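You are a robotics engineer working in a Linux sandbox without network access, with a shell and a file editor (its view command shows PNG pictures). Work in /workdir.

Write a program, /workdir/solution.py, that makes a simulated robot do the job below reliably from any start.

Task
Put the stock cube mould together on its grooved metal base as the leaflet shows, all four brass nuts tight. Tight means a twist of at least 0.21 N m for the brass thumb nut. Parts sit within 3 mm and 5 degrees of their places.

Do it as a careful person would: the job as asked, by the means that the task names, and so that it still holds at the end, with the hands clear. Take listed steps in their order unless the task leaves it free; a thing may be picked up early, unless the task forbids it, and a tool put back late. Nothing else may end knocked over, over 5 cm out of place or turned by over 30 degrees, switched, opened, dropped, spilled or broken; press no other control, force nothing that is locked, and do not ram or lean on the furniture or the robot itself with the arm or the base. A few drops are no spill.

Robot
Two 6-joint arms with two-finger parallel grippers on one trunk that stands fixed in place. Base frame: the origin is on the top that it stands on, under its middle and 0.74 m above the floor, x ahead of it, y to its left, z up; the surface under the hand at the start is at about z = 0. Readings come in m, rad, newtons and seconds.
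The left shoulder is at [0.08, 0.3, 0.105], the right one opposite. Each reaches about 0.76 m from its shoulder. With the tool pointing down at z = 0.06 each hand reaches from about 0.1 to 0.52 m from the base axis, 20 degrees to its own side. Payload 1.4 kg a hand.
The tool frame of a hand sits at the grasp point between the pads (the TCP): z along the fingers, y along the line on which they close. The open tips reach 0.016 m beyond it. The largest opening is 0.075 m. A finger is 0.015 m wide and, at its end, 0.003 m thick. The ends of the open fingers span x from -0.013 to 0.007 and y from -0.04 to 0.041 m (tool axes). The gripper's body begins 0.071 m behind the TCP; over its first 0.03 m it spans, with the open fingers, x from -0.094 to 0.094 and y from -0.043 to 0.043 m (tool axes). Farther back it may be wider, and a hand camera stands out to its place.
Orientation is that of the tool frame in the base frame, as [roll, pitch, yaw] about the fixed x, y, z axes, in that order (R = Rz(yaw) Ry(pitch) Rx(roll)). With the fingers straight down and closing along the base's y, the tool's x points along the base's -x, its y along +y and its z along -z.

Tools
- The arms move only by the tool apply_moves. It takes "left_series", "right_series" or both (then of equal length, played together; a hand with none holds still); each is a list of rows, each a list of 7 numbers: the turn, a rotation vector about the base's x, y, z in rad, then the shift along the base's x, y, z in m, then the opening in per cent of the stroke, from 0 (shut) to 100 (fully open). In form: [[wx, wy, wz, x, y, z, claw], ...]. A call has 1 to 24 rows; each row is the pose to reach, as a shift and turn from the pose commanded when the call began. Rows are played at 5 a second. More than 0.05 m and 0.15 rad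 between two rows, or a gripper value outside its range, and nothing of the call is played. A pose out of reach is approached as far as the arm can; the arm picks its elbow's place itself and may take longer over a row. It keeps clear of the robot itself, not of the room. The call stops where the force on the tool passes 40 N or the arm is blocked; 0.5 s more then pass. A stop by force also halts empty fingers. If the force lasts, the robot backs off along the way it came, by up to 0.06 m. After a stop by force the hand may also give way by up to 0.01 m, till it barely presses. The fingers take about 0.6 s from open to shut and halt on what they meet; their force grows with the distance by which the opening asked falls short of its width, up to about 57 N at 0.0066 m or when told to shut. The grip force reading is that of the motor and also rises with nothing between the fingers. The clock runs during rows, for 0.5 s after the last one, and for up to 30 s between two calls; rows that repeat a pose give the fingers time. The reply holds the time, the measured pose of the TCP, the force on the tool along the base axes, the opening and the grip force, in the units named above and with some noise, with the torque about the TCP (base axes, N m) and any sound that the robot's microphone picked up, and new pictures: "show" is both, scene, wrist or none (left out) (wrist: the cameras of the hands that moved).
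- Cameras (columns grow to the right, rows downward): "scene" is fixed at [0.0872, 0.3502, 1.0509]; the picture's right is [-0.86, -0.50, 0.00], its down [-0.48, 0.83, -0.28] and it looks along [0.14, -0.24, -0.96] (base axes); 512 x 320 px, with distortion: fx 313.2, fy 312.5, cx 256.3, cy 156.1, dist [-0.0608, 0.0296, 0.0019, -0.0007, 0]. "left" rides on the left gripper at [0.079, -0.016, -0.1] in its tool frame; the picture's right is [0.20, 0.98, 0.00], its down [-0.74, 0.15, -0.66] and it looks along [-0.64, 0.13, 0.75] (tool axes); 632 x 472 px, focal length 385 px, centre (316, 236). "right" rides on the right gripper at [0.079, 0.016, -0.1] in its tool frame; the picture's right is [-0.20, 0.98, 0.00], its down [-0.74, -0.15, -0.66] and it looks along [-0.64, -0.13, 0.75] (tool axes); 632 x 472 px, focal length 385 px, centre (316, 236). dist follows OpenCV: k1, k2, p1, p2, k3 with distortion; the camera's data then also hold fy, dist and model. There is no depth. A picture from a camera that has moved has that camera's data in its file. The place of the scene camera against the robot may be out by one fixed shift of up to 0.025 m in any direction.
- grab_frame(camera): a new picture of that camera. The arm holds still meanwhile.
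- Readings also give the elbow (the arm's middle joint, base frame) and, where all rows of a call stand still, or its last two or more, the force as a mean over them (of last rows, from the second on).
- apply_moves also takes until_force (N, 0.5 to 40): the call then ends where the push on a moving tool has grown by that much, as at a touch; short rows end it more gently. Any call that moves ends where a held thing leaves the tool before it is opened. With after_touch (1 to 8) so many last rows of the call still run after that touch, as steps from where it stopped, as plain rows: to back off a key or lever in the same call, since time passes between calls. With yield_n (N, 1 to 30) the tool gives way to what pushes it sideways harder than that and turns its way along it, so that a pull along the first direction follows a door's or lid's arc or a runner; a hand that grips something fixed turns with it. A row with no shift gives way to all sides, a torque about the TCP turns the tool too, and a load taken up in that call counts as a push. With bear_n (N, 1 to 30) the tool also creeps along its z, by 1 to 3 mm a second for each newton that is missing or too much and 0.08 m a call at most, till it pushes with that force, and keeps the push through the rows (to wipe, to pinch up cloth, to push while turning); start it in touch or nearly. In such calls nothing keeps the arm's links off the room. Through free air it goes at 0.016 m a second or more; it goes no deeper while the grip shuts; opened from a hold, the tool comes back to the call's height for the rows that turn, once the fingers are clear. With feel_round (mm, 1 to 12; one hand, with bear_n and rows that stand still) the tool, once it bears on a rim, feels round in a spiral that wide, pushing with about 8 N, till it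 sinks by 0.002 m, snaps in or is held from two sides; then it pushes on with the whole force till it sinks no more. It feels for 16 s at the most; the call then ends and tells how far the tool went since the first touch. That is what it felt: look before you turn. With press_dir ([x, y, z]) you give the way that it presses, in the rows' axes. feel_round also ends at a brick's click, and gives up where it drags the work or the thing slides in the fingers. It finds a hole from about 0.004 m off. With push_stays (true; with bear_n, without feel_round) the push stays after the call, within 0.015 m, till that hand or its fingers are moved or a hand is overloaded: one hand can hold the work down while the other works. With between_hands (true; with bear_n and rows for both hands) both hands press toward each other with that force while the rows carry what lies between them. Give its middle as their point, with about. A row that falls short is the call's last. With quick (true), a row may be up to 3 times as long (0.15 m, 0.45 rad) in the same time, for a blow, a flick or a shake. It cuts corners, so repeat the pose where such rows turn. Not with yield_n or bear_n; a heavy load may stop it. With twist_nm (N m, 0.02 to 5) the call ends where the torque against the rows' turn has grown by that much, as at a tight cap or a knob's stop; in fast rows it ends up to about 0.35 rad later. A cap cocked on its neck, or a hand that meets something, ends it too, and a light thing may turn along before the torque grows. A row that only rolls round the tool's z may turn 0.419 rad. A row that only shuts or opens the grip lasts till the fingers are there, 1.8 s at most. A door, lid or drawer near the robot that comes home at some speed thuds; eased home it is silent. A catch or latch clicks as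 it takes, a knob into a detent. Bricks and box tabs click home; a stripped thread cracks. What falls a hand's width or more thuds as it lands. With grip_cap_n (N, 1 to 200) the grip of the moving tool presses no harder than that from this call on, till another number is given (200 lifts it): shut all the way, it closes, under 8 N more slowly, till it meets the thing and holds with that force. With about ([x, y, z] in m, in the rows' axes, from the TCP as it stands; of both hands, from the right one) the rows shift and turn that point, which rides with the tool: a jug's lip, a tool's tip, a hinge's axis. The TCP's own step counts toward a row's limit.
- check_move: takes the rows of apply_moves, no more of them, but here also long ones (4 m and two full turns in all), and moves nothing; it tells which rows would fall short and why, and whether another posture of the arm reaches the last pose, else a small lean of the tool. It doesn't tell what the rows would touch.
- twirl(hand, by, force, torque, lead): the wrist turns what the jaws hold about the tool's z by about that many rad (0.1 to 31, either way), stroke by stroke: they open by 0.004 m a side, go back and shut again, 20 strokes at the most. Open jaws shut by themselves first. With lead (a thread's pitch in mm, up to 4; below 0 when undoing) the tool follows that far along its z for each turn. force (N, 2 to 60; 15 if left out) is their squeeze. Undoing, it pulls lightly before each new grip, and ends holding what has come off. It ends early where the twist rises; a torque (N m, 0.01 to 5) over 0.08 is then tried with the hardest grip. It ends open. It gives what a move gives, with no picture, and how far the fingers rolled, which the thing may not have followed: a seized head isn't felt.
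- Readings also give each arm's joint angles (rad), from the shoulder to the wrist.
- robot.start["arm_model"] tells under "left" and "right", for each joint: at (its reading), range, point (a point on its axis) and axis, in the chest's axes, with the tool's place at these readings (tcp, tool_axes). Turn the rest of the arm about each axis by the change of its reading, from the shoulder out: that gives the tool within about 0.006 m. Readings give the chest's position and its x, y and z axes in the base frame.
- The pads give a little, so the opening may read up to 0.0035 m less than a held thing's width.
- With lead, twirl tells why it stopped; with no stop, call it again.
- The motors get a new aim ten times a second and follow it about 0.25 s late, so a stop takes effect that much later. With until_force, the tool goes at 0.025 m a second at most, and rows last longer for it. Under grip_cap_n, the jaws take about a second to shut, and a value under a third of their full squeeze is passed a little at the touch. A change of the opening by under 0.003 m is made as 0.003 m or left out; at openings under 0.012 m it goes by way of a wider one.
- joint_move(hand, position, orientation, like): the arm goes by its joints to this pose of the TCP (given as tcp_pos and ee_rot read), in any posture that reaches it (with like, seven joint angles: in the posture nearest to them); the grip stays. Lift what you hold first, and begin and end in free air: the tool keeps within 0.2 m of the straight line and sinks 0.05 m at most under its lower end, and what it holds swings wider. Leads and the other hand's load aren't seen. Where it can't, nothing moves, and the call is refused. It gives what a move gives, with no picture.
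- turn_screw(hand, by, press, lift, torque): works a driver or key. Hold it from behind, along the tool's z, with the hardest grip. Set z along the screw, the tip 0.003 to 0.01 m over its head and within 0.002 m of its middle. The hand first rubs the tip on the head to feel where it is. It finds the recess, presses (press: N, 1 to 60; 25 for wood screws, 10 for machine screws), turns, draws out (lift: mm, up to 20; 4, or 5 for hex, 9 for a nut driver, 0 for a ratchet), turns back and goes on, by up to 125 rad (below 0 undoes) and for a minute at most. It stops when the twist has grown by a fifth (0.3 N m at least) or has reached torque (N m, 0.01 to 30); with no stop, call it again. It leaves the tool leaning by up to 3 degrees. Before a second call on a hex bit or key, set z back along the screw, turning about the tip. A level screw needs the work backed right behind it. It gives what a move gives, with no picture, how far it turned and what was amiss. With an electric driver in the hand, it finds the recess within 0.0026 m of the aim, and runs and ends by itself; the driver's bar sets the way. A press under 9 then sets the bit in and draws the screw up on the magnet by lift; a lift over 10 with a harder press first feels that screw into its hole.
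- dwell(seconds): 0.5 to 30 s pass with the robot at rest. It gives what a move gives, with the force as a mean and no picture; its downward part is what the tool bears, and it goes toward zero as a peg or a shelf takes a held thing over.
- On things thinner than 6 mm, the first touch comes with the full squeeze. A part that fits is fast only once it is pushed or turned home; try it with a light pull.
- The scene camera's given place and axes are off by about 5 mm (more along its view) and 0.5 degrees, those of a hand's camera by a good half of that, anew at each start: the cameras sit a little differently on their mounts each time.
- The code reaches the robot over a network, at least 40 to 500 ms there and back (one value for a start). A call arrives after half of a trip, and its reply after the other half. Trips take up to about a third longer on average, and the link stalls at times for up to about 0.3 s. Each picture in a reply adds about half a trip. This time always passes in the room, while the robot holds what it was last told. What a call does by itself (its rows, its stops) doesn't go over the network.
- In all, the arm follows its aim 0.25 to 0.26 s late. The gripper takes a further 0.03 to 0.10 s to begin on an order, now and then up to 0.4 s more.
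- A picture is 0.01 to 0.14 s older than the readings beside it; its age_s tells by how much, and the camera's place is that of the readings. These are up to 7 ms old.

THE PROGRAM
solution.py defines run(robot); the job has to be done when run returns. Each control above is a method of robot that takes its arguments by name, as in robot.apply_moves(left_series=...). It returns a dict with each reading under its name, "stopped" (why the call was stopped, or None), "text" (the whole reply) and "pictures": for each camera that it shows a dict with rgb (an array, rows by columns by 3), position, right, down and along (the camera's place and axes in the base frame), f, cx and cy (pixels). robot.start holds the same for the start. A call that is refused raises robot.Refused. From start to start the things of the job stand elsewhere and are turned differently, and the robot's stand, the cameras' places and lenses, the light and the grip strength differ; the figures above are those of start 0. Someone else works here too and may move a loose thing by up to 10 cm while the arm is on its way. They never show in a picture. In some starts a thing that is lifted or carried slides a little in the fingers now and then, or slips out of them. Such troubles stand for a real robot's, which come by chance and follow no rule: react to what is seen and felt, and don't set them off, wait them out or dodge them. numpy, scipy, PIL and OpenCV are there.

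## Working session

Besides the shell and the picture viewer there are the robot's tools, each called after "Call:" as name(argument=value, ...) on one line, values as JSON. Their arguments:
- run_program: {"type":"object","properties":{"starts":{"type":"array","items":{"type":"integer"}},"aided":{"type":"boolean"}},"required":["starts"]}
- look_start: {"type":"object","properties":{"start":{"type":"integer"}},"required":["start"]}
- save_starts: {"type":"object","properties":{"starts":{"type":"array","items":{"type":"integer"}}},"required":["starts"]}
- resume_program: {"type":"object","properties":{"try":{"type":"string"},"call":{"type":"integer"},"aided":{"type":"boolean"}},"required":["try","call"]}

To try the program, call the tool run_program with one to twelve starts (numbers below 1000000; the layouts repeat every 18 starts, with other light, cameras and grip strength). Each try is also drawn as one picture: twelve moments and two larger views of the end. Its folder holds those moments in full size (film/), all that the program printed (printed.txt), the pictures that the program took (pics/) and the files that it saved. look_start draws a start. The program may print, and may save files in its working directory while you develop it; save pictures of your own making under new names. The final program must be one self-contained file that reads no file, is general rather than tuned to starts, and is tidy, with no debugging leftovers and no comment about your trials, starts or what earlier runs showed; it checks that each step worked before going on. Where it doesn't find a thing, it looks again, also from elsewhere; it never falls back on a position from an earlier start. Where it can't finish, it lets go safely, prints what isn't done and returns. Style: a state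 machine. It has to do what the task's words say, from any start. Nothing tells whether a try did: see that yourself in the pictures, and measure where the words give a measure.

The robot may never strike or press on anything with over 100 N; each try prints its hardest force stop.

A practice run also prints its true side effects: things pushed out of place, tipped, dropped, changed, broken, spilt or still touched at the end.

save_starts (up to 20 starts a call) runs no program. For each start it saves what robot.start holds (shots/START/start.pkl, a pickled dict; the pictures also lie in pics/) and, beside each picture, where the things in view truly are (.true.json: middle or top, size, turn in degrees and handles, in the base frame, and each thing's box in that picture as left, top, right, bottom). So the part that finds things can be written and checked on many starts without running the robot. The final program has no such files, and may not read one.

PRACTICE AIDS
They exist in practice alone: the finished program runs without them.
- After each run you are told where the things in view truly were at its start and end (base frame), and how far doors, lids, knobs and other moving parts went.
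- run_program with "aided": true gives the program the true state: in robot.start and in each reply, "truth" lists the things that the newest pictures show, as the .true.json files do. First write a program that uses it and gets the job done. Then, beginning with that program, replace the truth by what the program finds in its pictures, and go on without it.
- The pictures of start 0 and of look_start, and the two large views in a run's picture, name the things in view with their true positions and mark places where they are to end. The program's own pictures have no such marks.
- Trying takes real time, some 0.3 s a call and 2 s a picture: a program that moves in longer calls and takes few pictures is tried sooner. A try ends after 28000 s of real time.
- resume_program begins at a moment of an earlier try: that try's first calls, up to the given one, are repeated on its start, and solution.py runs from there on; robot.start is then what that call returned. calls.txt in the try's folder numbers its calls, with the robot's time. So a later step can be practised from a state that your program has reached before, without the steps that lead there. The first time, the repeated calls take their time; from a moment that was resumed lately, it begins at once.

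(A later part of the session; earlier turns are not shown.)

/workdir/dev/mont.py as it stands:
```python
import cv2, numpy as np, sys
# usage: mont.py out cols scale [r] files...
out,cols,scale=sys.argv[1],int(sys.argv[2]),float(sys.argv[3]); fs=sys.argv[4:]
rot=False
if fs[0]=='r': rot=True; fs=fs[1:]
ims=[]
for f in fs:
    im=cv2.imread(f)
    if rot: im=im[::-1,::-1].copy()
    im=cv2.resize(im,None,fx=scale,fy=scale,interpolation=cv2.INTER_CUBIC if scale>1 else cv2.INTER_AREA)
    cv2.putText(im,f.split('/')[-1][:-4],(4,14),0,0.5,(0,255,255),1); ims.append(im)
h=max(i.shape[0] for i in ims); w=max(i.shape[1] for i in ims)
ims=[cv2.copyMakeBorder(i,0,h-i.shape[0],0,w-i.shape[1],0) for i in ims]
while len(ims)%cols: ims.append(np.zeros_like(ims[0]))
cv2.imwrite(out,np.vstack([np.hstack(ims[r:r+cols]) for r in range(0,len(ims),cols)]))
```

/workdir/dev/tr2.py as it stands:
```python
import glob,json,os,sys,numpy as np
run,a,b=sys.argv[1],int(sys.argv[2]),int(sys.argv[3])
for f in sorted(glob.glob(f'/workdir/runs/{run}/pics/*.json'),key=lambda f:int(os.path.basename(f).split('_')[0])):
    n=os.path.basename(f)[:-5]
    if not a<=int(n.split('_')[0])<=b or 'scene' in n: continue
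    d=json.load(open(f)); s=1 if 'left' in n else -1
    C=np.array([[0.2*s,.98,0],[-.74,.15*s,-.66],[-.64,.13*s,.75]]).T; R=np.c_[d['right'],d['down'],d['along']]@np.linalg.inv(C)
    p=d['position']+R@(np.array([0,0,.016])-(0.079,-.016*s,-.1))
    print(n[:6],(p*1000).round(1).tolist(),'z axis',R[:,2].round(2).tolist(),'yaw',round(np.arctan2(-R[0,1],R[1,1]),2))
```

View /tmp/m.png

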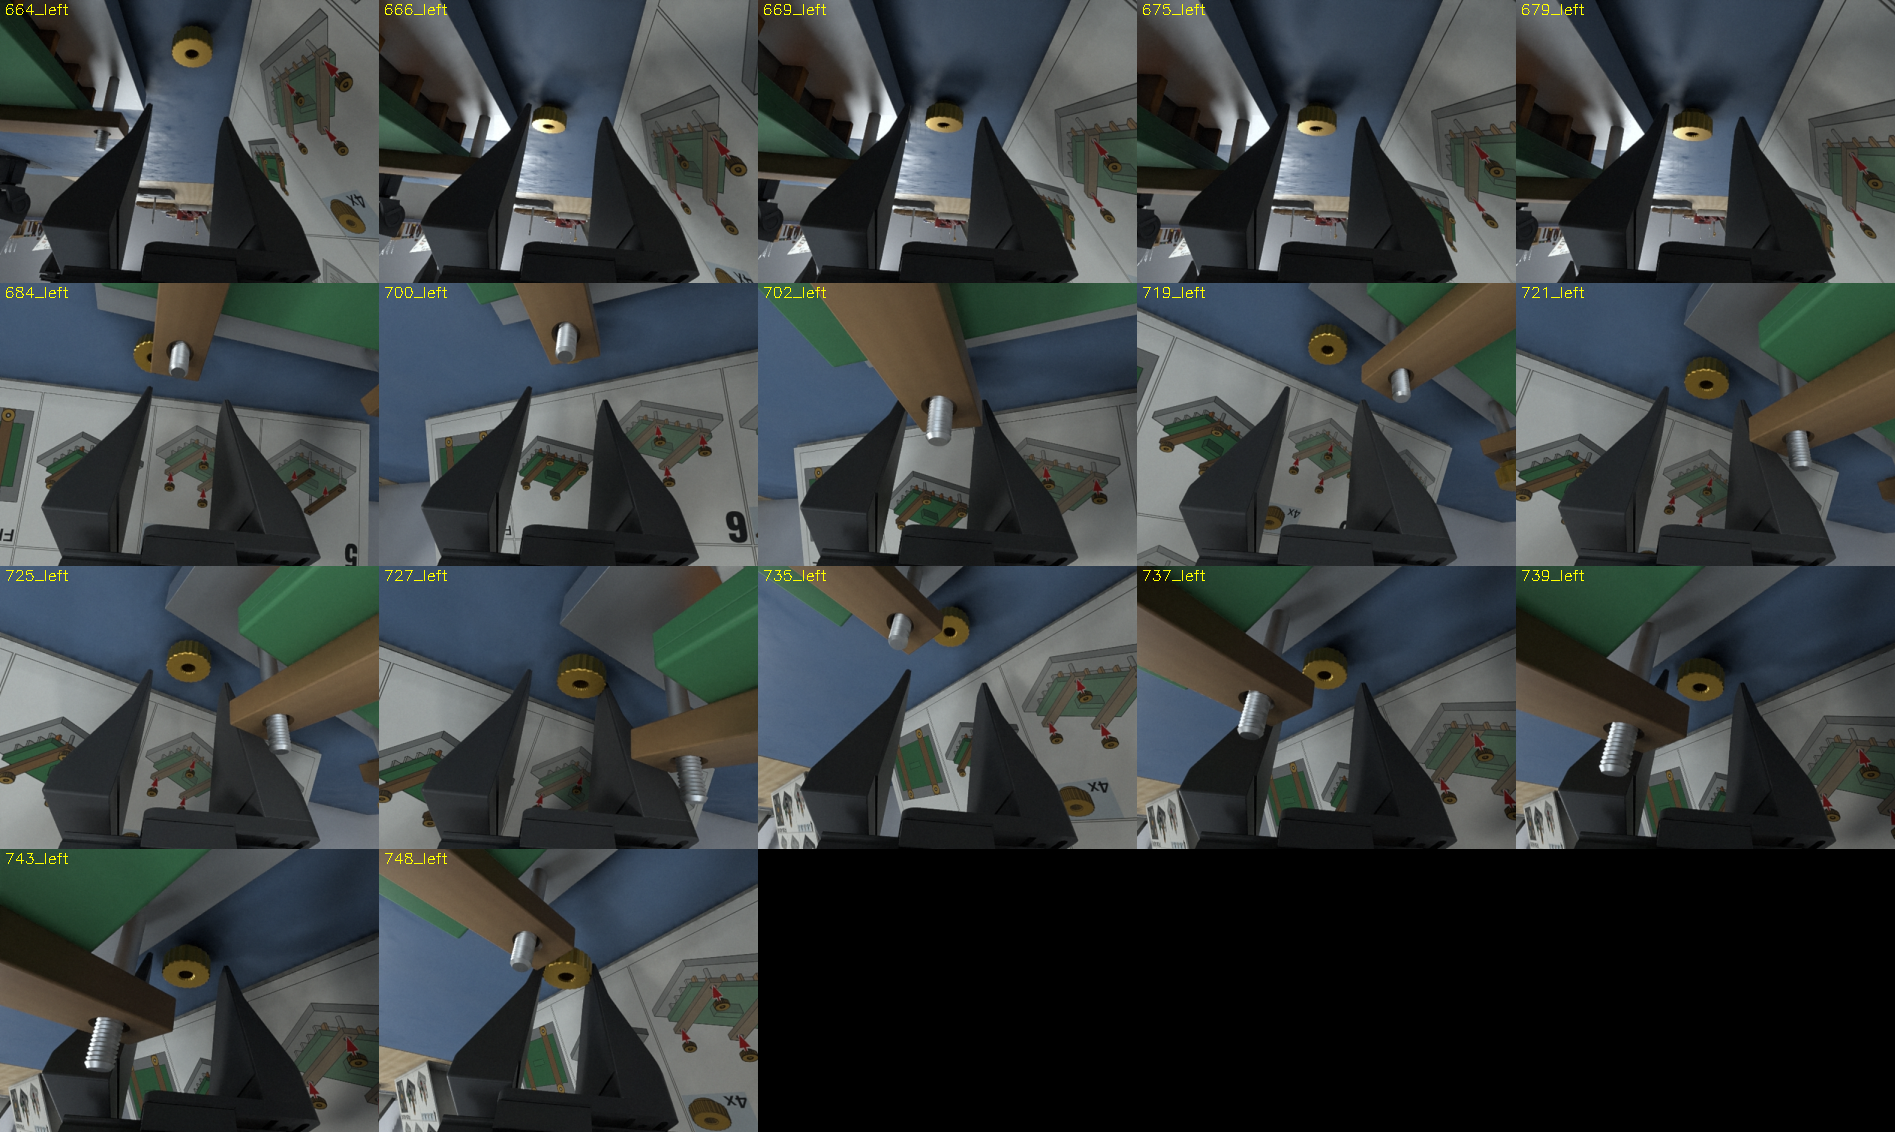

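```bash
cd /workdir; python3 dev/tr2.py 036_start447 940 1045 | sed 's/z axis//; s/  */ /g';  python3 dev/tr2.py 036_start447 737 816 | sed 's/z axis//; s/  */ /g'; python3 dev/tr2.py 036_start441 630 748 | sed 's/z axis//; s/  */ /g'; cd runs/036_start441/pics; python3 /workdir/dev/mont.py /tmp/m.png 6 0.5 $(ls *.png | sort -n | awk -F_ '$1>=630 && $1<=748')
```

```text
941_le [448.2, 169.1, 73.4] [-0.04, 0.04, -1.0] yaw 1.74
944_le [283.2, 48.6, 97.1] [-0.04, -0.05, -1.0] yaw -0.36
947_le [287.2, 50.1, 74.5] [-0.05, -0.05, -1.0] yaw 1.23
957_le [285.2, 49.4, 72.8] [-0.05, -0.05, -1.0] yaw 1.23
966_le [445.2, 51.6, 94.5] [0.13, -0.16, -0.98] yaw -0.52
969_le [447.7, 50.5, 74.2] [0.11, 0.08, -0.99] yaw 0.79
973_le [447.9, 50.7, 74.2] [0.11, 0.08, -0.99] yaw 0.79
986_le [448.5, 52.8, 70.4] [0.11, 0.08, -0.99] yaw 0.79
998_le [287.0, 166.5, 99.1] [-0.03, -0.06, -1.0] yaw 0.04
1001_l [288.2, 171.0, 74.0] [-0.03, -0.05, -1.0] yaw 1.64
1011_l [289.0, 169.1, 75.9] [-0.03, -0.06, -1.0] yaw 1.65
1013_l [285.7, 169.2, 73.9] [-0.04, -0.05, -1.0] yaw 1.64
1023_l [286.2, 168.8, 71.8] [-0.04, -0.05, -1.0] yaw 1.64
1034_l [288.5, 170.0, 72.8] [-0.03, -0.05, -1.0] yaw 1.64
1042_l [448.8, 169.8, 96.4] [0.08, -0.05, -1.0] yaw 0.14
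1045_l [447.4, 170.8, 71.3] [-0.04, 0.04, -1.0] yaw 1.74
737_le [444.0, 50.3, 107.3] [0.22, -0.22, -0.95] yaw -0.53
740_le [447.9, 50.2, 79.4] [0.19, 0.15, -0.97] yaw 0.79
743_le [446.6, 49.6, 77.1] [0.18, 0.15, -0.97] yaw 0.78
749_le [445.4, 49.6, 78.7] [0.19, 0.15, -0.97] yaw 0.78
751_le [445.4, 49.7, 77.8] [0.18, 0.15, -0.97] yaw 0.78
759_le [448.3, 49.6, 74.6] [0.18, 0.15, -0.97] yaw 0.79
765_le [445.1, 49.5, 76.2] [0.19, 0.14, -0.97] yaw 0.78
771_le [448.3, 49.8, 76.4] [0.19, 0.15, -0.97] yaw 0.78
777_le [446.4, 50.1, 75.0] [0.18, 0.15, -0.97] yaw 0.79
784_le [446.7, 49.6, 72.1] [0.18, 0.15, -0.97] yaw 0.78
790_le [446.1, 49.2, 74.6] [0.18, 0.15, -0.97] yaw 0.79
796_le [448.2, 48.7, 72.8] [0.19, 0.15, -0.97] yaw 0.78
802_le [446.1, 50.2, 72.3] [0.18, 0.15, -0.97] yaw 0.78
808_le [447.5, 49.7, 72.3] [0.19, 0.15, -0.97] yaw 0.79
814_le [446.6, 49.7, 70.6] [0.18, 0.15, -0.97] yaw 0.79
630_le [78.5, -84.7, 75.8] [-0.02, -0.02, -1.0] yaw 0.27
632_le [80.4, -88.8, 29.3] [-0.0, -0.02, -1.0] yaw 0.25
634_le [79.3, -88.6, 8.2] [-0.01, -0.01, -1.0] yaw 0.26
636_le [78.8, -89.2, 9.7] [-0.01, -0.01, -1.0] yaw 0.26
650_ri [67.1, -113.0, 119.8] [-0.02, 0.07, -1.0] yaw 1.49
655_le [110.8, -14.2, 119.6] [-0.01, -0.21, -0.98] yaw -1.54
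661_ri [90.4, -109.1, 119.7] [-0.04, 0.07, -1.0] yaw 2.29
687_le [114.2, -142.4, 66.0] [-0.03, -0.58, -0.81] yaw -1.61
689_le [112.1, -143.0, 32.9] [-0.02, -0.59, -0.81] yaw -1.62
691_le [111.5, -142.3, 12.0] [-0.02, -0.58, -0.81] yaw -1.62
709_ri [102.8, -135.1, 65.7] [-0.47, 0.18, -0.86] yaw 2.86
711_ri [105.0, -125.5, 27.2] [-0.46, 0.19, -0.87] yaw 2.88
713_ri [104.2, -126.0, 6.1] [-0.46, 0.19, -0.87] yaw 2.88
727_le [114.1, -142.2, 66.5] [-0.56, -0.12, -0.82] yaw -2.96
729_le [108.2, -143.4, 33.7] [-0.56, -0.12, -0.82] yaw -2.96
731_le [110.7, -144.6, 13.0] [-0.56, -0.13, -0.82] yaw -2.96
733_le [110.8, -143.4, 11.1] [-0.56, -0.13, -0.82] yaw -2.96
737_le [113.0, -143.4, 48.4] [-0.56, -0.12, -0.82] yaw -2.96
740_le [241.1, -57.9, 61.3] [0.51, 0.28, -0.81] yaw -2.64
```

View /tmp/m.png

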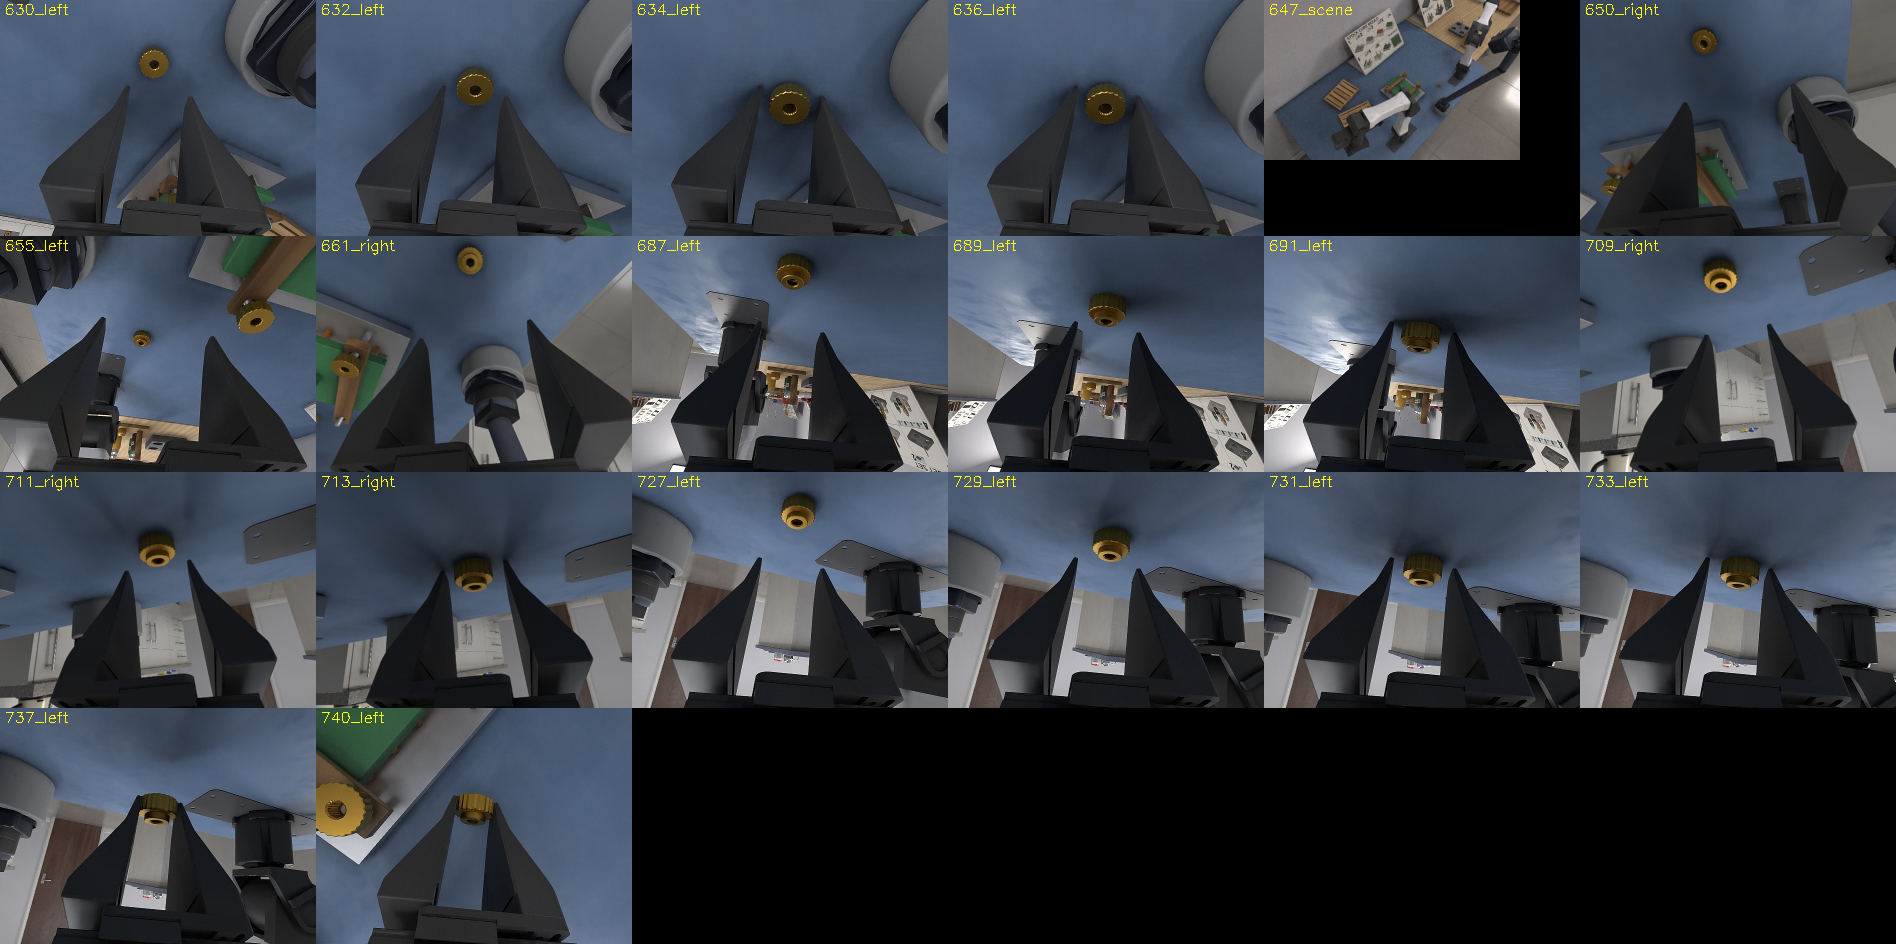

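```bash
cd /workdir; ls; ls dev | head -100; wc -l src/*.py; cat dev/src_036/*.py | cmp - solution.py && echo same
```

```text
dev
pics
runs
shots
solution.py
src
start0
__pycache__
a.png
af.py
arm_028_start220.pkl
arm_028_start222.pkl
arm_028_start223.pkl
arm_028_start226.pkl
arm_028_start232.pkl
arm_028_start233.pkl
arm_031_start314.pkl
arm_031_start316.pkl
b.png
bar.pkl
bar.png
bar1.py
bar2.py
bar3.py
base.pkl
base.png
bench.py
build.py
cmp5.py
coll.pkl
core.py
crack.pkl
crack.png
db.py
dbg.py
drop.py
drops.py
dv.py
ed.py
es.py
ex.py
exp.py
ext.py
f1.py
fitarm.py
geo.py
h_left.png
h_scene.png
hole.py
hs.py
ins.py
kin.py
lay.py
lead.py
lg.sh
lid.pkl
lid.png
lid.py
lid2.py
lid3.py
lid4.py
lid5.py
lid6.py
lid7.py
lrack.pkl
lrack.png
m0.png
m1.png
meet.py
mk.sh
mkbench.py
mont.py
montage.py
ms.py
n13.py
nf.py
pb.py
pd.py
pf.py
pg.py
ph.py
pl.py
pq.py
pr.py
pr2.py
pr3.py
pr4.py
pr5.py
pr6.py
pr7.py
pr8.py
probe.py
probe2.py
probes_48213623.pkl
probes_48806254.pkl
prof.py
rc.py
reach.py
rec.py
rh.py
rp.py
sets.pkl
sh.py
sl.py
sl2.py
smoke.py
src_020
   128 src/00_head.py
   254 src/10_shapes.py
   125 src/20_picture.py
   366 src/30_belief.py
   395 src/40_arm.py
   117 src/50_table.py
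   118 src/55_hunt.py
   254 src/60_plan.py
   433 src/70_bench.py
   145 src/74_fit.py
    78 src/76_screw.py
   193 src/80_job.py
  2606 total
same
```

```bash
cd /workdir; cat src/76_screw.py
```

```text
# ----------------------------------------------------------------------------------------------
# Turning a nut on its stud
# ----------------------------------------------------------------------------------------------

# Twists as the wrist reads them (N m), which is about 0.1 more than the nut bears.
SNUG, FIRM, TIGHT = 0.2, 0.3, 0.42


class Screwing:
    def __init__(self, bench, nut):
        self.bench, self.nut = bench, nut
        self.hand, self.grip, self.yaws = bench.planner.strokes(nut)

    def goal(self, yaw, height=0.0):
        return raised(flat(*self.nut.pose()[:3, 3], yaw) @ self.grip.tool, height)

    def look(self):
        nut = self.nut
        if not self.bench.sight(self.hand, nut, alone=[nut], doubts=[{nut: spread((0, 0, 0.003), 0)}]):
            self.bench.watch(self.hand, nut)
        nut.seat = flat(*nut.seat[:2, 3], np.clip(nut.local[2, 3], BAR_TOP, NUT_START))

    def approach(self):
        middle = np.median(self.yaws)
        self.bench.travel(self.hand, self.goal(middle, 0.025), self.grip.opening)
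        self.look()
        self.hand.go(self.goal(middle))

    def wind_up(self):
        """Swings the open fingers back to where a stroke begins, and centres them on the nut."""
        hand, yaws = self.hand, self.yaws
        now = wrap(yaw_of(hand.pose() @ inverse(self.grip.tool)) - yaws.mean()) + yaws.mean()
        hand.trace([self.goal(yaw) for yaw in yaws[yaws >= min(now, yaws[0])][::3][::-1]], speed=3)
        self.bench.aim(hand, lambda: self.goal(yaws[0]), self.look, side=0.0025, height=0.002, lean=0.03, yaw=0.1)

    def let_go(self):
        self.hand.relax()
        self.hand.open_to(self.grip.opening, 2, grip_cap_n=200)

    def run_down(self):
        """Spins the nut down to just over its bar, with a light grip."""
        self.approach()
        for _ in range(int(70 / np.ptp(self.yaws))):
            self.wind_up()
            if self.nut.seat[2, 3] < BAR_TOP + 0.0013:
                return
            self.hand.open_to(0, 3, grip_cap_n=25)
            self.hand.trace([self.goal(yaw) for yaw in self.yaws[::-3][::-1]], speed=3, touch=True)
            self.let_go()
        raise Setback("the nut doesn't run down")

    def twist(self):
        hand = self.hand
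        return (hand.torque + np.cross(hand.pose()[:3, 3] - self.nut.pose()[:3, 3], hand.force))[2]

    def tighten(self):
        """Turns the nut on with the hardest grip, a bit at a time, until it holds against the resting wrist.

        Weak fingers slip before the twist reads tight; then a long run of firm readings will do.
        """
        self.approach()
        firm = 0
        for _ in range(int(32 / np.ptp(self.yaws))):
            self.wind_up()
            self.hand.open_to(0, 3, grip_cap_n=200)
            yaws, count = self.yaws[1:], 2
            while len(yaws):
                self.hand.trace([self.goal(yaw) for yaw in yaws[:count]], touch=True)
                twist = self.twist()
                firm += twist > FIRM
                if twist > TIGHT or firm > 8:
                    self.let_go()
                    return
                yaws, count = yaws[count:], 3 if firm or twist > SNUG else 8
            self.let_go()
        raise Setback("the nut doesn't get tight")
```

```bash
cd /workdir; cat src/40_arm.py
```

```text
# ----------------------------------------------------------------------------------------------
# The arms: kinematics, their errors, and the moves that the robot is asked for
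# ----------------------------------------------------------------------------------------------

JOINTS = [0, 1, 3, 4, 5, 6]
STROKE = 0.075
FLIP = np.diag([-1.0, 1.0, -1.0])
# For each joint: how far its command must lead to overcome friction, its backlash (rad), its spring (N m / rad).
DEAD_BAND = np.array([0.006, 0.0115, 0.0095, 0.0105, 0.01, 0.0065])
BACKLASH = np.array([0.0023, 0.0, 0.0, 0.0007, 0.002, 0.0007])
STIFFNESS = np.array([90.0, 95.0, 95.0, 10.0, 11.0, 10.0])
# How far the readings may be off: by offsets of the joints, by the sag of four of them, and by play at the tool.
OFFSETS, SAGS, PLAY = (0.01, 0.012, 0.02, 0.05, 0.04, 0.06), (0.028, 0.03, 0.04, 0.03), spread(0.0012, 0.004)
PARKED = 1.35
# The robot as the left arm meets it, in rods (two ends and a radius): the mast and its foot, two plates, two shoulders.
RODS = np.array([(0, 0, 0.1, -0.18, 0, 0.5, 0.018), (0, 0, -0.01, 0, 0, 0, 0.064),
                 (0.06, 0.229, 0, 0.06, 0.371, 0, 0.056), (0.06, -0.229, 0, 0.06, -0.371, 0, 0.056),
                 (0.06, 0.3, 0, 0.06, 0.3, 0.13, 0.043), (0.06, -0.3, 0, 0.06, -0.3, 0.37, 0.055)])
AMPLE = 0.04


def row_between(A, B, claw):
    return [*turn_of(B[:3, :3] @ A[:3, :3].T).tolist(), *(B[:3, 3] - A[:3, 3]).tolist(), float(claw)]


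class Chain:
    """A turning base, three pitch joints in one plane, a sideways wrist and a roll."""

    def __init__(self, start, side):
        model = start["arm_model"][side]
        q, self.range = np.array(model["at"])[JOINTS], np.array(model["range"])[JOINTS]
        point, axis = np.array(model["point"])[JOINTS] + start["chest position"], np.array(model["axis"])[JOINTS]
        self.foot = point[0] * (1, 1, 0)
        self.sign = np.sign(axis[0, 2])
        outward = np.cross(axis[1], EZ)
        wrist = point[4] + axis[4] * (axis[4] @ (point[5] - point[4]))
        plane = np.array([[(p - self.foot) @ outward, p[2]] for p in (point[1], point[2], point[3], wrist)])
        links = np.diff(plane, axis=0)
        self.shoulder, self.lengths = plane[0], np.linalg.norm(links, axis=1)
        self.bends = wrap(np.arctan2(links[:, 0], links[:, 1]) - np.cumsum(q[1:4]))
        self.reach = np.array(model["tool_axes"]) @ (np.array(model["tcp"]) + start["chest position"] - wrist)

    def forward(self, q):
        """The tool's pose, and a point on and the direction of each joint's axis."""
        heading = turn(EZ * self.sign * q[0])
        angles = np.cumsum(q[1:4]) + self.bends
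        plane = np.cumsum(np.r_[[self.shoulder], np.c_[np.sin(angles), np.cos(angles)] * self.lengths[:, None]], 0)
        points = self.foot + plane[:, :1] * heading[:, 0] + plane[:, 1:] * EZ
        pitched = heading @ turn(EY * (q[1:4].sum() - np.pi))
        leaned = pitched @ turn(-EX * self.sign * (q[4] - np.pi / 2))
        R = leaned @ turn(-EZ * self.sign * q[5]) @ FLIP
        axes = np.array([EZ * self.sign, *[heading[:, 1]] * 3, -self.sign * pitched[:, 0], -self.sign * leaned[:, 2]])
        return pose(R, points[3] + R @ self.reach), np.r_[[self.foot], points, points[3:]], axes

    def tool(self, q):
        return self.forward(q)[0]

    def slopes(self, q):
        """The shift and turn of the tool (base axes) that each joint makes."""
        T, points, axes = self.forward(q)
        return np.c_[np.cross(axes, T[:3, 3] - points), axes].T

    def solve(self, T):
        """The joint angles for a tool pose; out of reach, the elbow comes out straight."""
        wrist = T[:3, 3] - T[:3, :3] @ self.reach - self.foot
        heading = np.arctan2(wrist[1], wrist[0])
        R = turn(-EZ * heading) @ T[:3, :3] @ FLIP
        pitch, lean, roll = np.arctan2(R[0, 2], R[2, 2]), -np.arcsin(np.clip(R[1, 2], -1, 1)), np.arctan2(R[1, 0], R[1, 1])
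        last = pitch + np.pi + self.bends[2]
        span = np.array([np.hypot(wrist[0], wrist[1]), wrist[2]]) - self.shoulder
        span -= self.lengths[2] * np.array([np.sin(last), np.cos(last)])
        upper, lower = self.lengths[:2]
        cosine = (span @ span - upper ** 2 - lower ** 2) / (2 * upper * lower)
        elbow = np.arccos(np.clip(cosine, -1, 1))
        first = np.arctan2(span[0], span[1]) - np.arctan2(lower * np.sin(elbow), upper + lower * np.cos(elbow))
        q1 = first - self.bends[0]
        q2 = first + elbow - self.bends[1] - q1
        return np.array([self.sign * heading, q1, q2, pitch + np.pi - q1 - q2, np.pi / 2 - self.sign * lean, -self.sign * roll])

    def room(self, q):
        """The least angle that any joint has left, with a straight elbow counted as a limit."""
        return min((q - self.range[:, 0]).min(), (self.range[:, 1] - q).min(), (q[2] + self.bends[1] - self.bends[0] - 0.3) / 2)


class Hand:
    """One arm: where its tool truly is, as far as the filter knows, and how to send it somewhere."""

    def __init__(self, robot, belief, side):
        self.robot, self.belief, self.side = robot, belief, side
        self.chain = Chain(robot.start, side)
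        self.outward = 1 if side == "left" else -1
        # Joint offsets (6), the stand's pose (6), sag of four joints (4), passing play at the tool (6).
        self.errors = np.zeros(22)
        self.states = belief.enrol(self, 22)
        self.play_states = slice(self.states.stop - 6, self.states.stop)
        self.q, self.slack, self.friction = None, np.zeros(6), np.ones(6)
        self.held = self.grip = self.picture = None
        self.read(robot.start)
        self.command, self.claw = self.motors, 100.0
        # The offsets come to some degrees, yet the tool's point is read to some millimetres: the stand makes up for them.
        deviations = np.diag(np.r_[OFFSETS, spread(0.003, 0.015), SAGS, PLAY])
        deviations[6:9] -= self.chain.slopes(self.q)[:3] @ deviations[:6]
        belief.covariance[self.states, self.states] = deviations @ deviations.T
        self.camera = Frame(belief)
        self.camera.put(self, inverse(self.reading) @ Picture(robot.start["pictures"][side]).place, spread(0.0025, 0.004))
        self.fingers = Frame(belief)
        self.fingers.put(self, np.eye(4), spread(0.0001, 0.001))

    def nudge(self, change):
        self.errors = self.errors + change

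    def save(self):
        return self.errors.copy()

    def restore(self, errors):
        self.errors = errors.copy()

    def loosen(self, deviation):
        self.belief.covariance[self.play_states, self.play_states] += np.diag(deviation ** 2)

    def levers(self, q):
        """For joints 1 to 4, about how hard the arm's weight turns them."""
        T, points, axes = self.chain.forward(q)
        weight = (points[4] + T[:3, 3]) / 2
        return np.cross(weight - points[1:5], axes[1:5])[:, 2] - (0.3, 0.2, 0, 0)

    def bent(self, q):
        return q + self.errors[:6] + np.r_[0, self.errors[12:16] * self.levers(q), 0]

    def stand(self):
        foot = pose(np.eye(3), self.chain.foot)
        return foot @ step(self.errors[6:12]) @ inverse(foot)

    def pose_at(self, q):
        return self.stand() @ self.chain.tool(self.bent(q)) @ step(self.errors[16:])

    def pose(self):
        return self.pose_at(self.q)

    def sensitivity(self):
        _, points, axes = self.chain.forward(self.bent(self.q))
        joints = adjoint(self.stand()) @ np.c_[np.cross(points, axes), axes].T
        twists = np.zeros((6, STATES))
        twists[:, self.states] = np.c_[joints, adjoint(pose(np.eye(3), self.chain.foot)),
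                                       joints[:, 1:5] * self.levers(self.q), adjoint(self.pose())]
        return twists

    def solve(self, T):
        """The joint readings at which the tool truly is at T, and the room that the joints have there."""
        bent = self.chain.solve(inverse(self.stand()) @ T @ inverse(step(self.errors[16:])))
        q = 2 * bent - self.bent(bent - self.errors[:6]) - self.errors[:6]
        return q, self.chain.room(q)

    def fade(self, kept):
        """Keeps only a share of what is known about the play at the tool."""
        play, covariance = self.play_states, self.belief.covariance
        self.errors[16:] *= kept
        covariance[play, :] *= kept
        covariance[:, play] *= kept
        covariance[play, play] += np.diag((1 - kept ** 2) * PLAY ** 2)

    def recall(self, q):
        """Thinks of the arm as standing at other readings, to study a picture that was taken there."""
        if q is not self.q:
            self.q = q
            self.fade(0.0)

    def read(self, reply):
        """Takes in the readings of a reply. The play at the tool changes as the arm moves."""
        side = self.side
        reading = pose(Rotation.from_euler("xyz", reply[side + "_ee_rot"]).as_matrix(), reply[side + "_tcp_pos"])
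        self.motors = (self.chain.solve(reading) + np.array(reply[side + "_joint angles"])[JOINTS]) / 2
        if self.q is None:
            self.q = self.motors
        else:
            self.q = np.clip(self.q, self.motors - BACKLASH, self.motors + BACKLASH)
            moved = twist_of(inverse(self.reading) @ reading)
            self.fade(np.exp(-np.linalg.norm(moved[:3]) / 0.04 - np.linalg.norm(moved[3:]) / 0.3 - 0.15))
        self.reading, self.opening = reading, reply[side + "_opening"]
        self.force, self.torque = np.array(reply[side + "_force"]), np.array(reply[side + "_ft_torque"])

    def play(self, changes, claws=None, touch=False, speed=1.0, **options):
        """Plays changes of the joint commands, in as many rows as they need."""
        start, command = self.q, self.command
        limits = self.chain.range + (0.012, -0.012)
        changes = [np.clip(command + change, *limits.T) - command for change in changes]
        rows = [(command, self.chain.tool(command), self.claw)]
        for change, claw in zip(changes, claws or [self.claw] * len(changes)):
            before = rows[-1]
            for count in itertools.count(1):
                postures = np.linspace(before[0], command + change, count + 1)[1:]
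                poses = [before[1], *map(self.chain.tool, postures)]
                gaps = np.array([twist_of(inverse(A) @ B) for A, B in zip(poses, poses[1:])])
                if max(np.linalg.norm(gaps[:, :3], axis=1).max() / 0.047, np.linalg.norm(gaps[:, 3:], axis=1).max() / 0.14,
                       np.abs(postures[0] - before[0]).max() / 0.2) < speed:
                    break
            rows += [(q, T, claw) for q, T in zip(postures, poses[1:])]
        if np.abs(rows[-1][0] - rows[-2][0]).max() > 0.06:
            rows.append(rows[-1])
        if speed > 1:
            options["quick"] = True
        while len(rows) > 1:
            series = [row_between(rows[0][1], T, claw) for _, T, claw in rows[1:25]]
            reply = self.robot.apply_moves(**{self.side + "_series": series}, **options)
            self.read(reply)
            rows = rows[len(series):]
            self.command, _, self.claw = rows[0]
            short = next((why for what, why in reply.items() if "out of reach" in what), None)
            if reply["stopped"] or short:
                ends = np.where(self.motors < self.chain.range.mean(1), *self.chain.range.T)
                self.command = np.where(np.abs(ends - self.motors) < 0.03, ends, self.motors) if short else self.motors
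                self.slack = self.command - self.motors
                raise (Setback if reply["stopped"] else OutOfReach)(f"{self.side} arm: {reply['stopped'] or short}")
        self.note_slack(start, changes, touch)
        if not touch and np.abs(self.command - self.q - self.slack).max() > 0.035 and np.linalg.norm(self.force) > 12:
            self.slack = self.command - self.q
            self.relax()
            raise Setback(f"the {self.side} arm has met something")

    def note_slack(self, start, changes, touch):
        """Keeps track of how far each command now leads its joint, and learns the dead bands."""
        steps = np.diff([np.zeros(6), *changes], axis=0)
        last = np.zeros(6)
        for one in steps:
            last = np.where(one * last >= 0, last + one, np.where(np.abs(one) > 0.002, one, last))
        way, band, steady = np.sign(last), self.dead_band(self.q), np.abs(changes[-1] - last) < 0.002
        driven = ((np.abs(last) > 2.3 * band) | steady & ((self.q - start) * way > 0.003)) & (not touch)
        self.q = np.where(driven, self.motors - way * BACKLASH, self.q)
        grown = changes[-1] - (self.q - start)
        if np.abs(changes[-1]).max() < 0.4 and (np.abs(self.slack) < 1.5 * band).all():
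            turned = driven & steady & (self.slack * way < -0.85 * band)
            self.friction += 0.15 * turned * (np.clip(self.friction * np.abs(grown) / band / 2, 0.4, 2.2) - self.friction)
        self.slack = self.slack + grown
        if not touch:
            self.slack = np.where(driven, way * band, np.clip(self.slack, -1.4 * band, 1.4 * band))

    def dead_band(self, q):
        """How far each command has to lead before its joint moves; the shoulder sticks more at long reach."""
        return DEAD_BAND * self.friction * (1, 1 + 1.8 * self.levers(q)[0], 1, 1, 1, 1)

    def follow(self, path, claws=None, pushes=None, **options):
        """Goes through these joint readings; each command leads by what the joint's friction swallows.

        With pushes (a force at the tool for each row, base axes) it also leads by what the springs give.
        """
        changes, before, band = [], self.q, self.dead_band(path[-1])
        slack = np.clip(self.slack, -band, band)
        for k, q in enumerate(path):
            way = q - before
            slack = np.where(np.abs(way) > 0.0015, np.sign(way) * band, slack)
            spring = 0.0 if pushes is None else pushes[k] @ self.chain.slopes(q)[:3] / STIFFNESS
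            changes.append(q - self.q + slack + spring - self.slack)
            before = np.where(np.abs(way) > 0.0015, q, before)
        self.play(changes, claws, **options)

    def relax(self):
        """Takes back whatever push the arm has built up."""
        self.follow([self.q], touch=True)

    def trace(self, poses, **options):
        self.follow([self.posture(T) for T in poses], **options)

    def posture(self, T):
        """The joint readings for a pose; the tool leans outward or inward about its point if only that reaches it."""
        out = (T[:3, 3] - self.chain.foot) * (1, 1, 0)
        axis = np.cross(out, EZ) / np.linalg.norm(out)
        for lean in sorted(np.arange(45, -30 if np.linalg.norm(out) < 0.25 else -1, -1) * 0.02, key=abs):
            q, _ = self.solve(pose(turn(axis * lean) @ T[:3, :3], T[:3, 3]))
            roll = np.clip(q[5], *(self.chain.range[5] + (0.035, -0.035)))
            if abs(roll - q[5]) < 0.15 and self.chain.room(np.r_[q[:5], roll]) > 0.03:
                return np.r_[q[:5], roll]
        raise OutOfReach(f"the {self.side} arm can't reach {T[:3, 3].round(3)}")

    def leeway(self, q):
        """About how far the gripper, its camera and the forearm are from where the robot would halt them, to spare itself."""
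        T, joints, _ = self.chain.forward(q)
        mirror = np.array([1, self.outward, 1])
        balls = np.r_[apply(T, mirror * [(-0.033, 0, -0.069), (0.085, -0.02, -0.117)]), np.linspace(*joints[2:4], 7)] * mirror
        rods = np.r_[RODS, [[*joints[1] * mirror, *joints[2] * mirror, 0.035]]]
        along, off = rods[:, 3:6] - rods[:, :3], balls[:, None] - rods[:, :3]
        share = np.clip((off * along).sum(2) / (along ** 2).sum(1), 0, 1)
        gaps = np.linalg.norm(off - share[..., None] * along, axis=2) - rods[:, 6]
        return min(gaps[0].min() - 0.071, gaps[1].min() - 0.025, gaps[2:, 0].min() - 0.042)

    def exits(self, T, height):
        """Poses at a height over T from which to swing away. Near the robot they also lie to the side, the roomiest first."""
        if min(self.leeway(self.solve(raised(T, z))[0]) for z in (height / 2, height)) > AMPLE:
            return [raised(T, height)]
        options = []
        for distance, angle in [(0, 0), *itertools.product((0.03, 0.06, 0.1), np.linspace(-1.6, 1.6, 5))]:
            shift = turn(EZ * angle) @ (distance, 0, height)
            with contextlib.suppress(OutOfReach):
                leeways = np.array([self.leeway(self.posture(shifted(T, share * shift))) for share in (1, 0.6, 0.3)])
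                options.append((np.exp(-leeways / 0.02).sum() + 10 * distance, shifted(T, shift)))
        return [over for _, over in sorted(options, key=lambda option: option[0])[:3]]

    def barred(self, path, since=0):
        """Whether the robot says that it would halt the arm on a way through some joint readings, from one of them on."""
        if min(map(self.leeway, path)) > AMPLE:
            return False
        commands = path + np.sign(np.diff([self.q, *path], axis=0)) * self.dead_band(path[-1])
        here, stride = self.chain.tool(self.command), 1 + (len(path) - 1) // 24
        series = [row_between(here, self.chain.tool(q), self.claw) for q in commands[::-stride][::-1]]
        text = self.robot.check_move(**{self.side + "_series": series})["text"]
        return any(f"row {row + 1}: the arm would meet the robot's body" in text for row in range(since, len(series)))

    def can_work_at(self, T):
        """Whether the robot would let the hand come down to a pose, from straight ahead, and move a little there."""
        stops = [raised(T, 0.06), raised(T, 0.03), *(shifted(T, 0.003 * (side - EZ)) for side in (EX, EY, -EX, -EY))]
        for over in self.exits(stops[0], 0.04):
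            last = [self.posture(stop) for stop in (over, *stops)]
            ahead = np.r_[0, last[0][1:]]
            if not self.barred([*np.linspace(self.q, ahead, 7)[1:], *np.linspace(ahead, last[0], 7)[1:], *last[1:]], 6):
                return True
        return False

    def line(self, goal, pace=0.03):
        """Poses along the straight way from here to a goal."""
        here = self.pose()
        shift, spin = goal[:3, 3] - here[:3, 3], turn_of(goal[:3, :3] @ here[:3, :3].T)
        count = int(max(np.linalg.norm(shift) / pace, np.linalg.norm(spin) / 0.13)) + 1
        return [pose(turn(spin * k / count) @ here[:3, :3], here[:3, 3] + shift * k / count) for k in range(1, count + 1)]

    def go(self, goal, pace=0.025, **options):
        self.trace(self.line(goal, pace), **options)

    def points(self, opening=None):
        return gripper_points(self.claw * STROKE / 100 if opening is None else opening, self.camera.local[:3, 3])

    def loaded_points(self):
        if self.held is None:
            return self.points()
        return np.r_[self.points(self.opening), apply(self.held.local, self.held.shape.outline())]

    def miss(self, goal):
        """Shift and turn (base axes) that are still missing to a pose."""
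        here = self.pose()
        return np.r_[goal[:3, 3] - here[:3, 3], turn_of(goal[:3, :3] @ here[:3, :3].T)]

    def settle(self, goal, side=0.001, height=0.0015, lean=0.015, yaw=0.008, tries=3):
        """Corrects the pose until it is within these bounds of the goal; gives the number of moves made."""
        goal, bounds = self.pose_at(self.posture(goal)), np.array([side, side, height, lean, lean, yaw])
        for done in range(tries):
            miss = self.miss(goal)
            if (np.abs(miss) < bounds).all():
                return done
            slopes = self.chain.slopes(self.q) / bounds[:, None]
            options, leads = [], self.slack / self.dead_band(self.q)
            for moving in itertools.product((False, True), repeat=6):
                change = np.zeros(6)
                if any(moving):
                    change[list(moving)] = np.linalg.lstsq(slopes[:, list(moving)], miss / bounds, rcond=None)[0]
                reverses = np.abs(np.sign(change) - leads) * moving
                cost = np.sum((miss / bounds - slopes @ change) ** 2) + 0.15 * sum(moving) + 0.1 * reverses.sum()
                options.append((cost, change))
            change = min(options, key=lambda option: option[0])[1]
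            if not change.any():
                return done
            self.follow([np.clip(self.q + change, *self.chain.range.T)])
        return tries

    def stance(self, heading, radius=0.14, spin=0.0):
        """A pose high over the table, at a heading counted from straight ahead toward the arm's own side."""
        heading *= self.outward
        return tool_down(self.chain.foot + (radius * np.cos(heading), radius * np.sin(heading), 0.15), heading + spin)

    def parked(self):
        return raised(self.stance(PARKED, 0.22), 0.06)

    def heading_to(self, T):
        return np.arctan2(T[1, 3] - self.chain.foot[1], T[0, 3] - self.chain.foot[0])

    def open_to(self, width, rows=1, **options):
        claw = float(np.clip(100 * width / STROKE, 0, 100))
        self.play([np.zeros(6)] * rows, [claw] * rows, touch=True, **options)

    def look(self):
        """A new picture of the hand's camera, with the gripper taken out of it."""
        reply = self.robot.apply_moves(**{self.side + "_series": [[0.0] * 6 + [self.claw]]}, show="wrist")
        before = self.q
        self.read(reply)
        self.slack = self.slack - (self.q - before)
        picture = self.picture = Picture(reply["pictures"][self.side])
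        picture.free[int(0.82 * picture.height):] = 0
        for hull in finger_hulls(self.opening):
            picture.block(apply(inverse(self.camera.local), hull), 5)
        return picture

    def calibrate(self, data):
        """Finds the camera's place on the hand from the fingers in its picture."""
        picture = Picture(data)
        self.fingers.shape = fingers_shape(self.opening)
        self.belief.observe(picture, self.camera, [self.fingers], [[self.fingers]])
```

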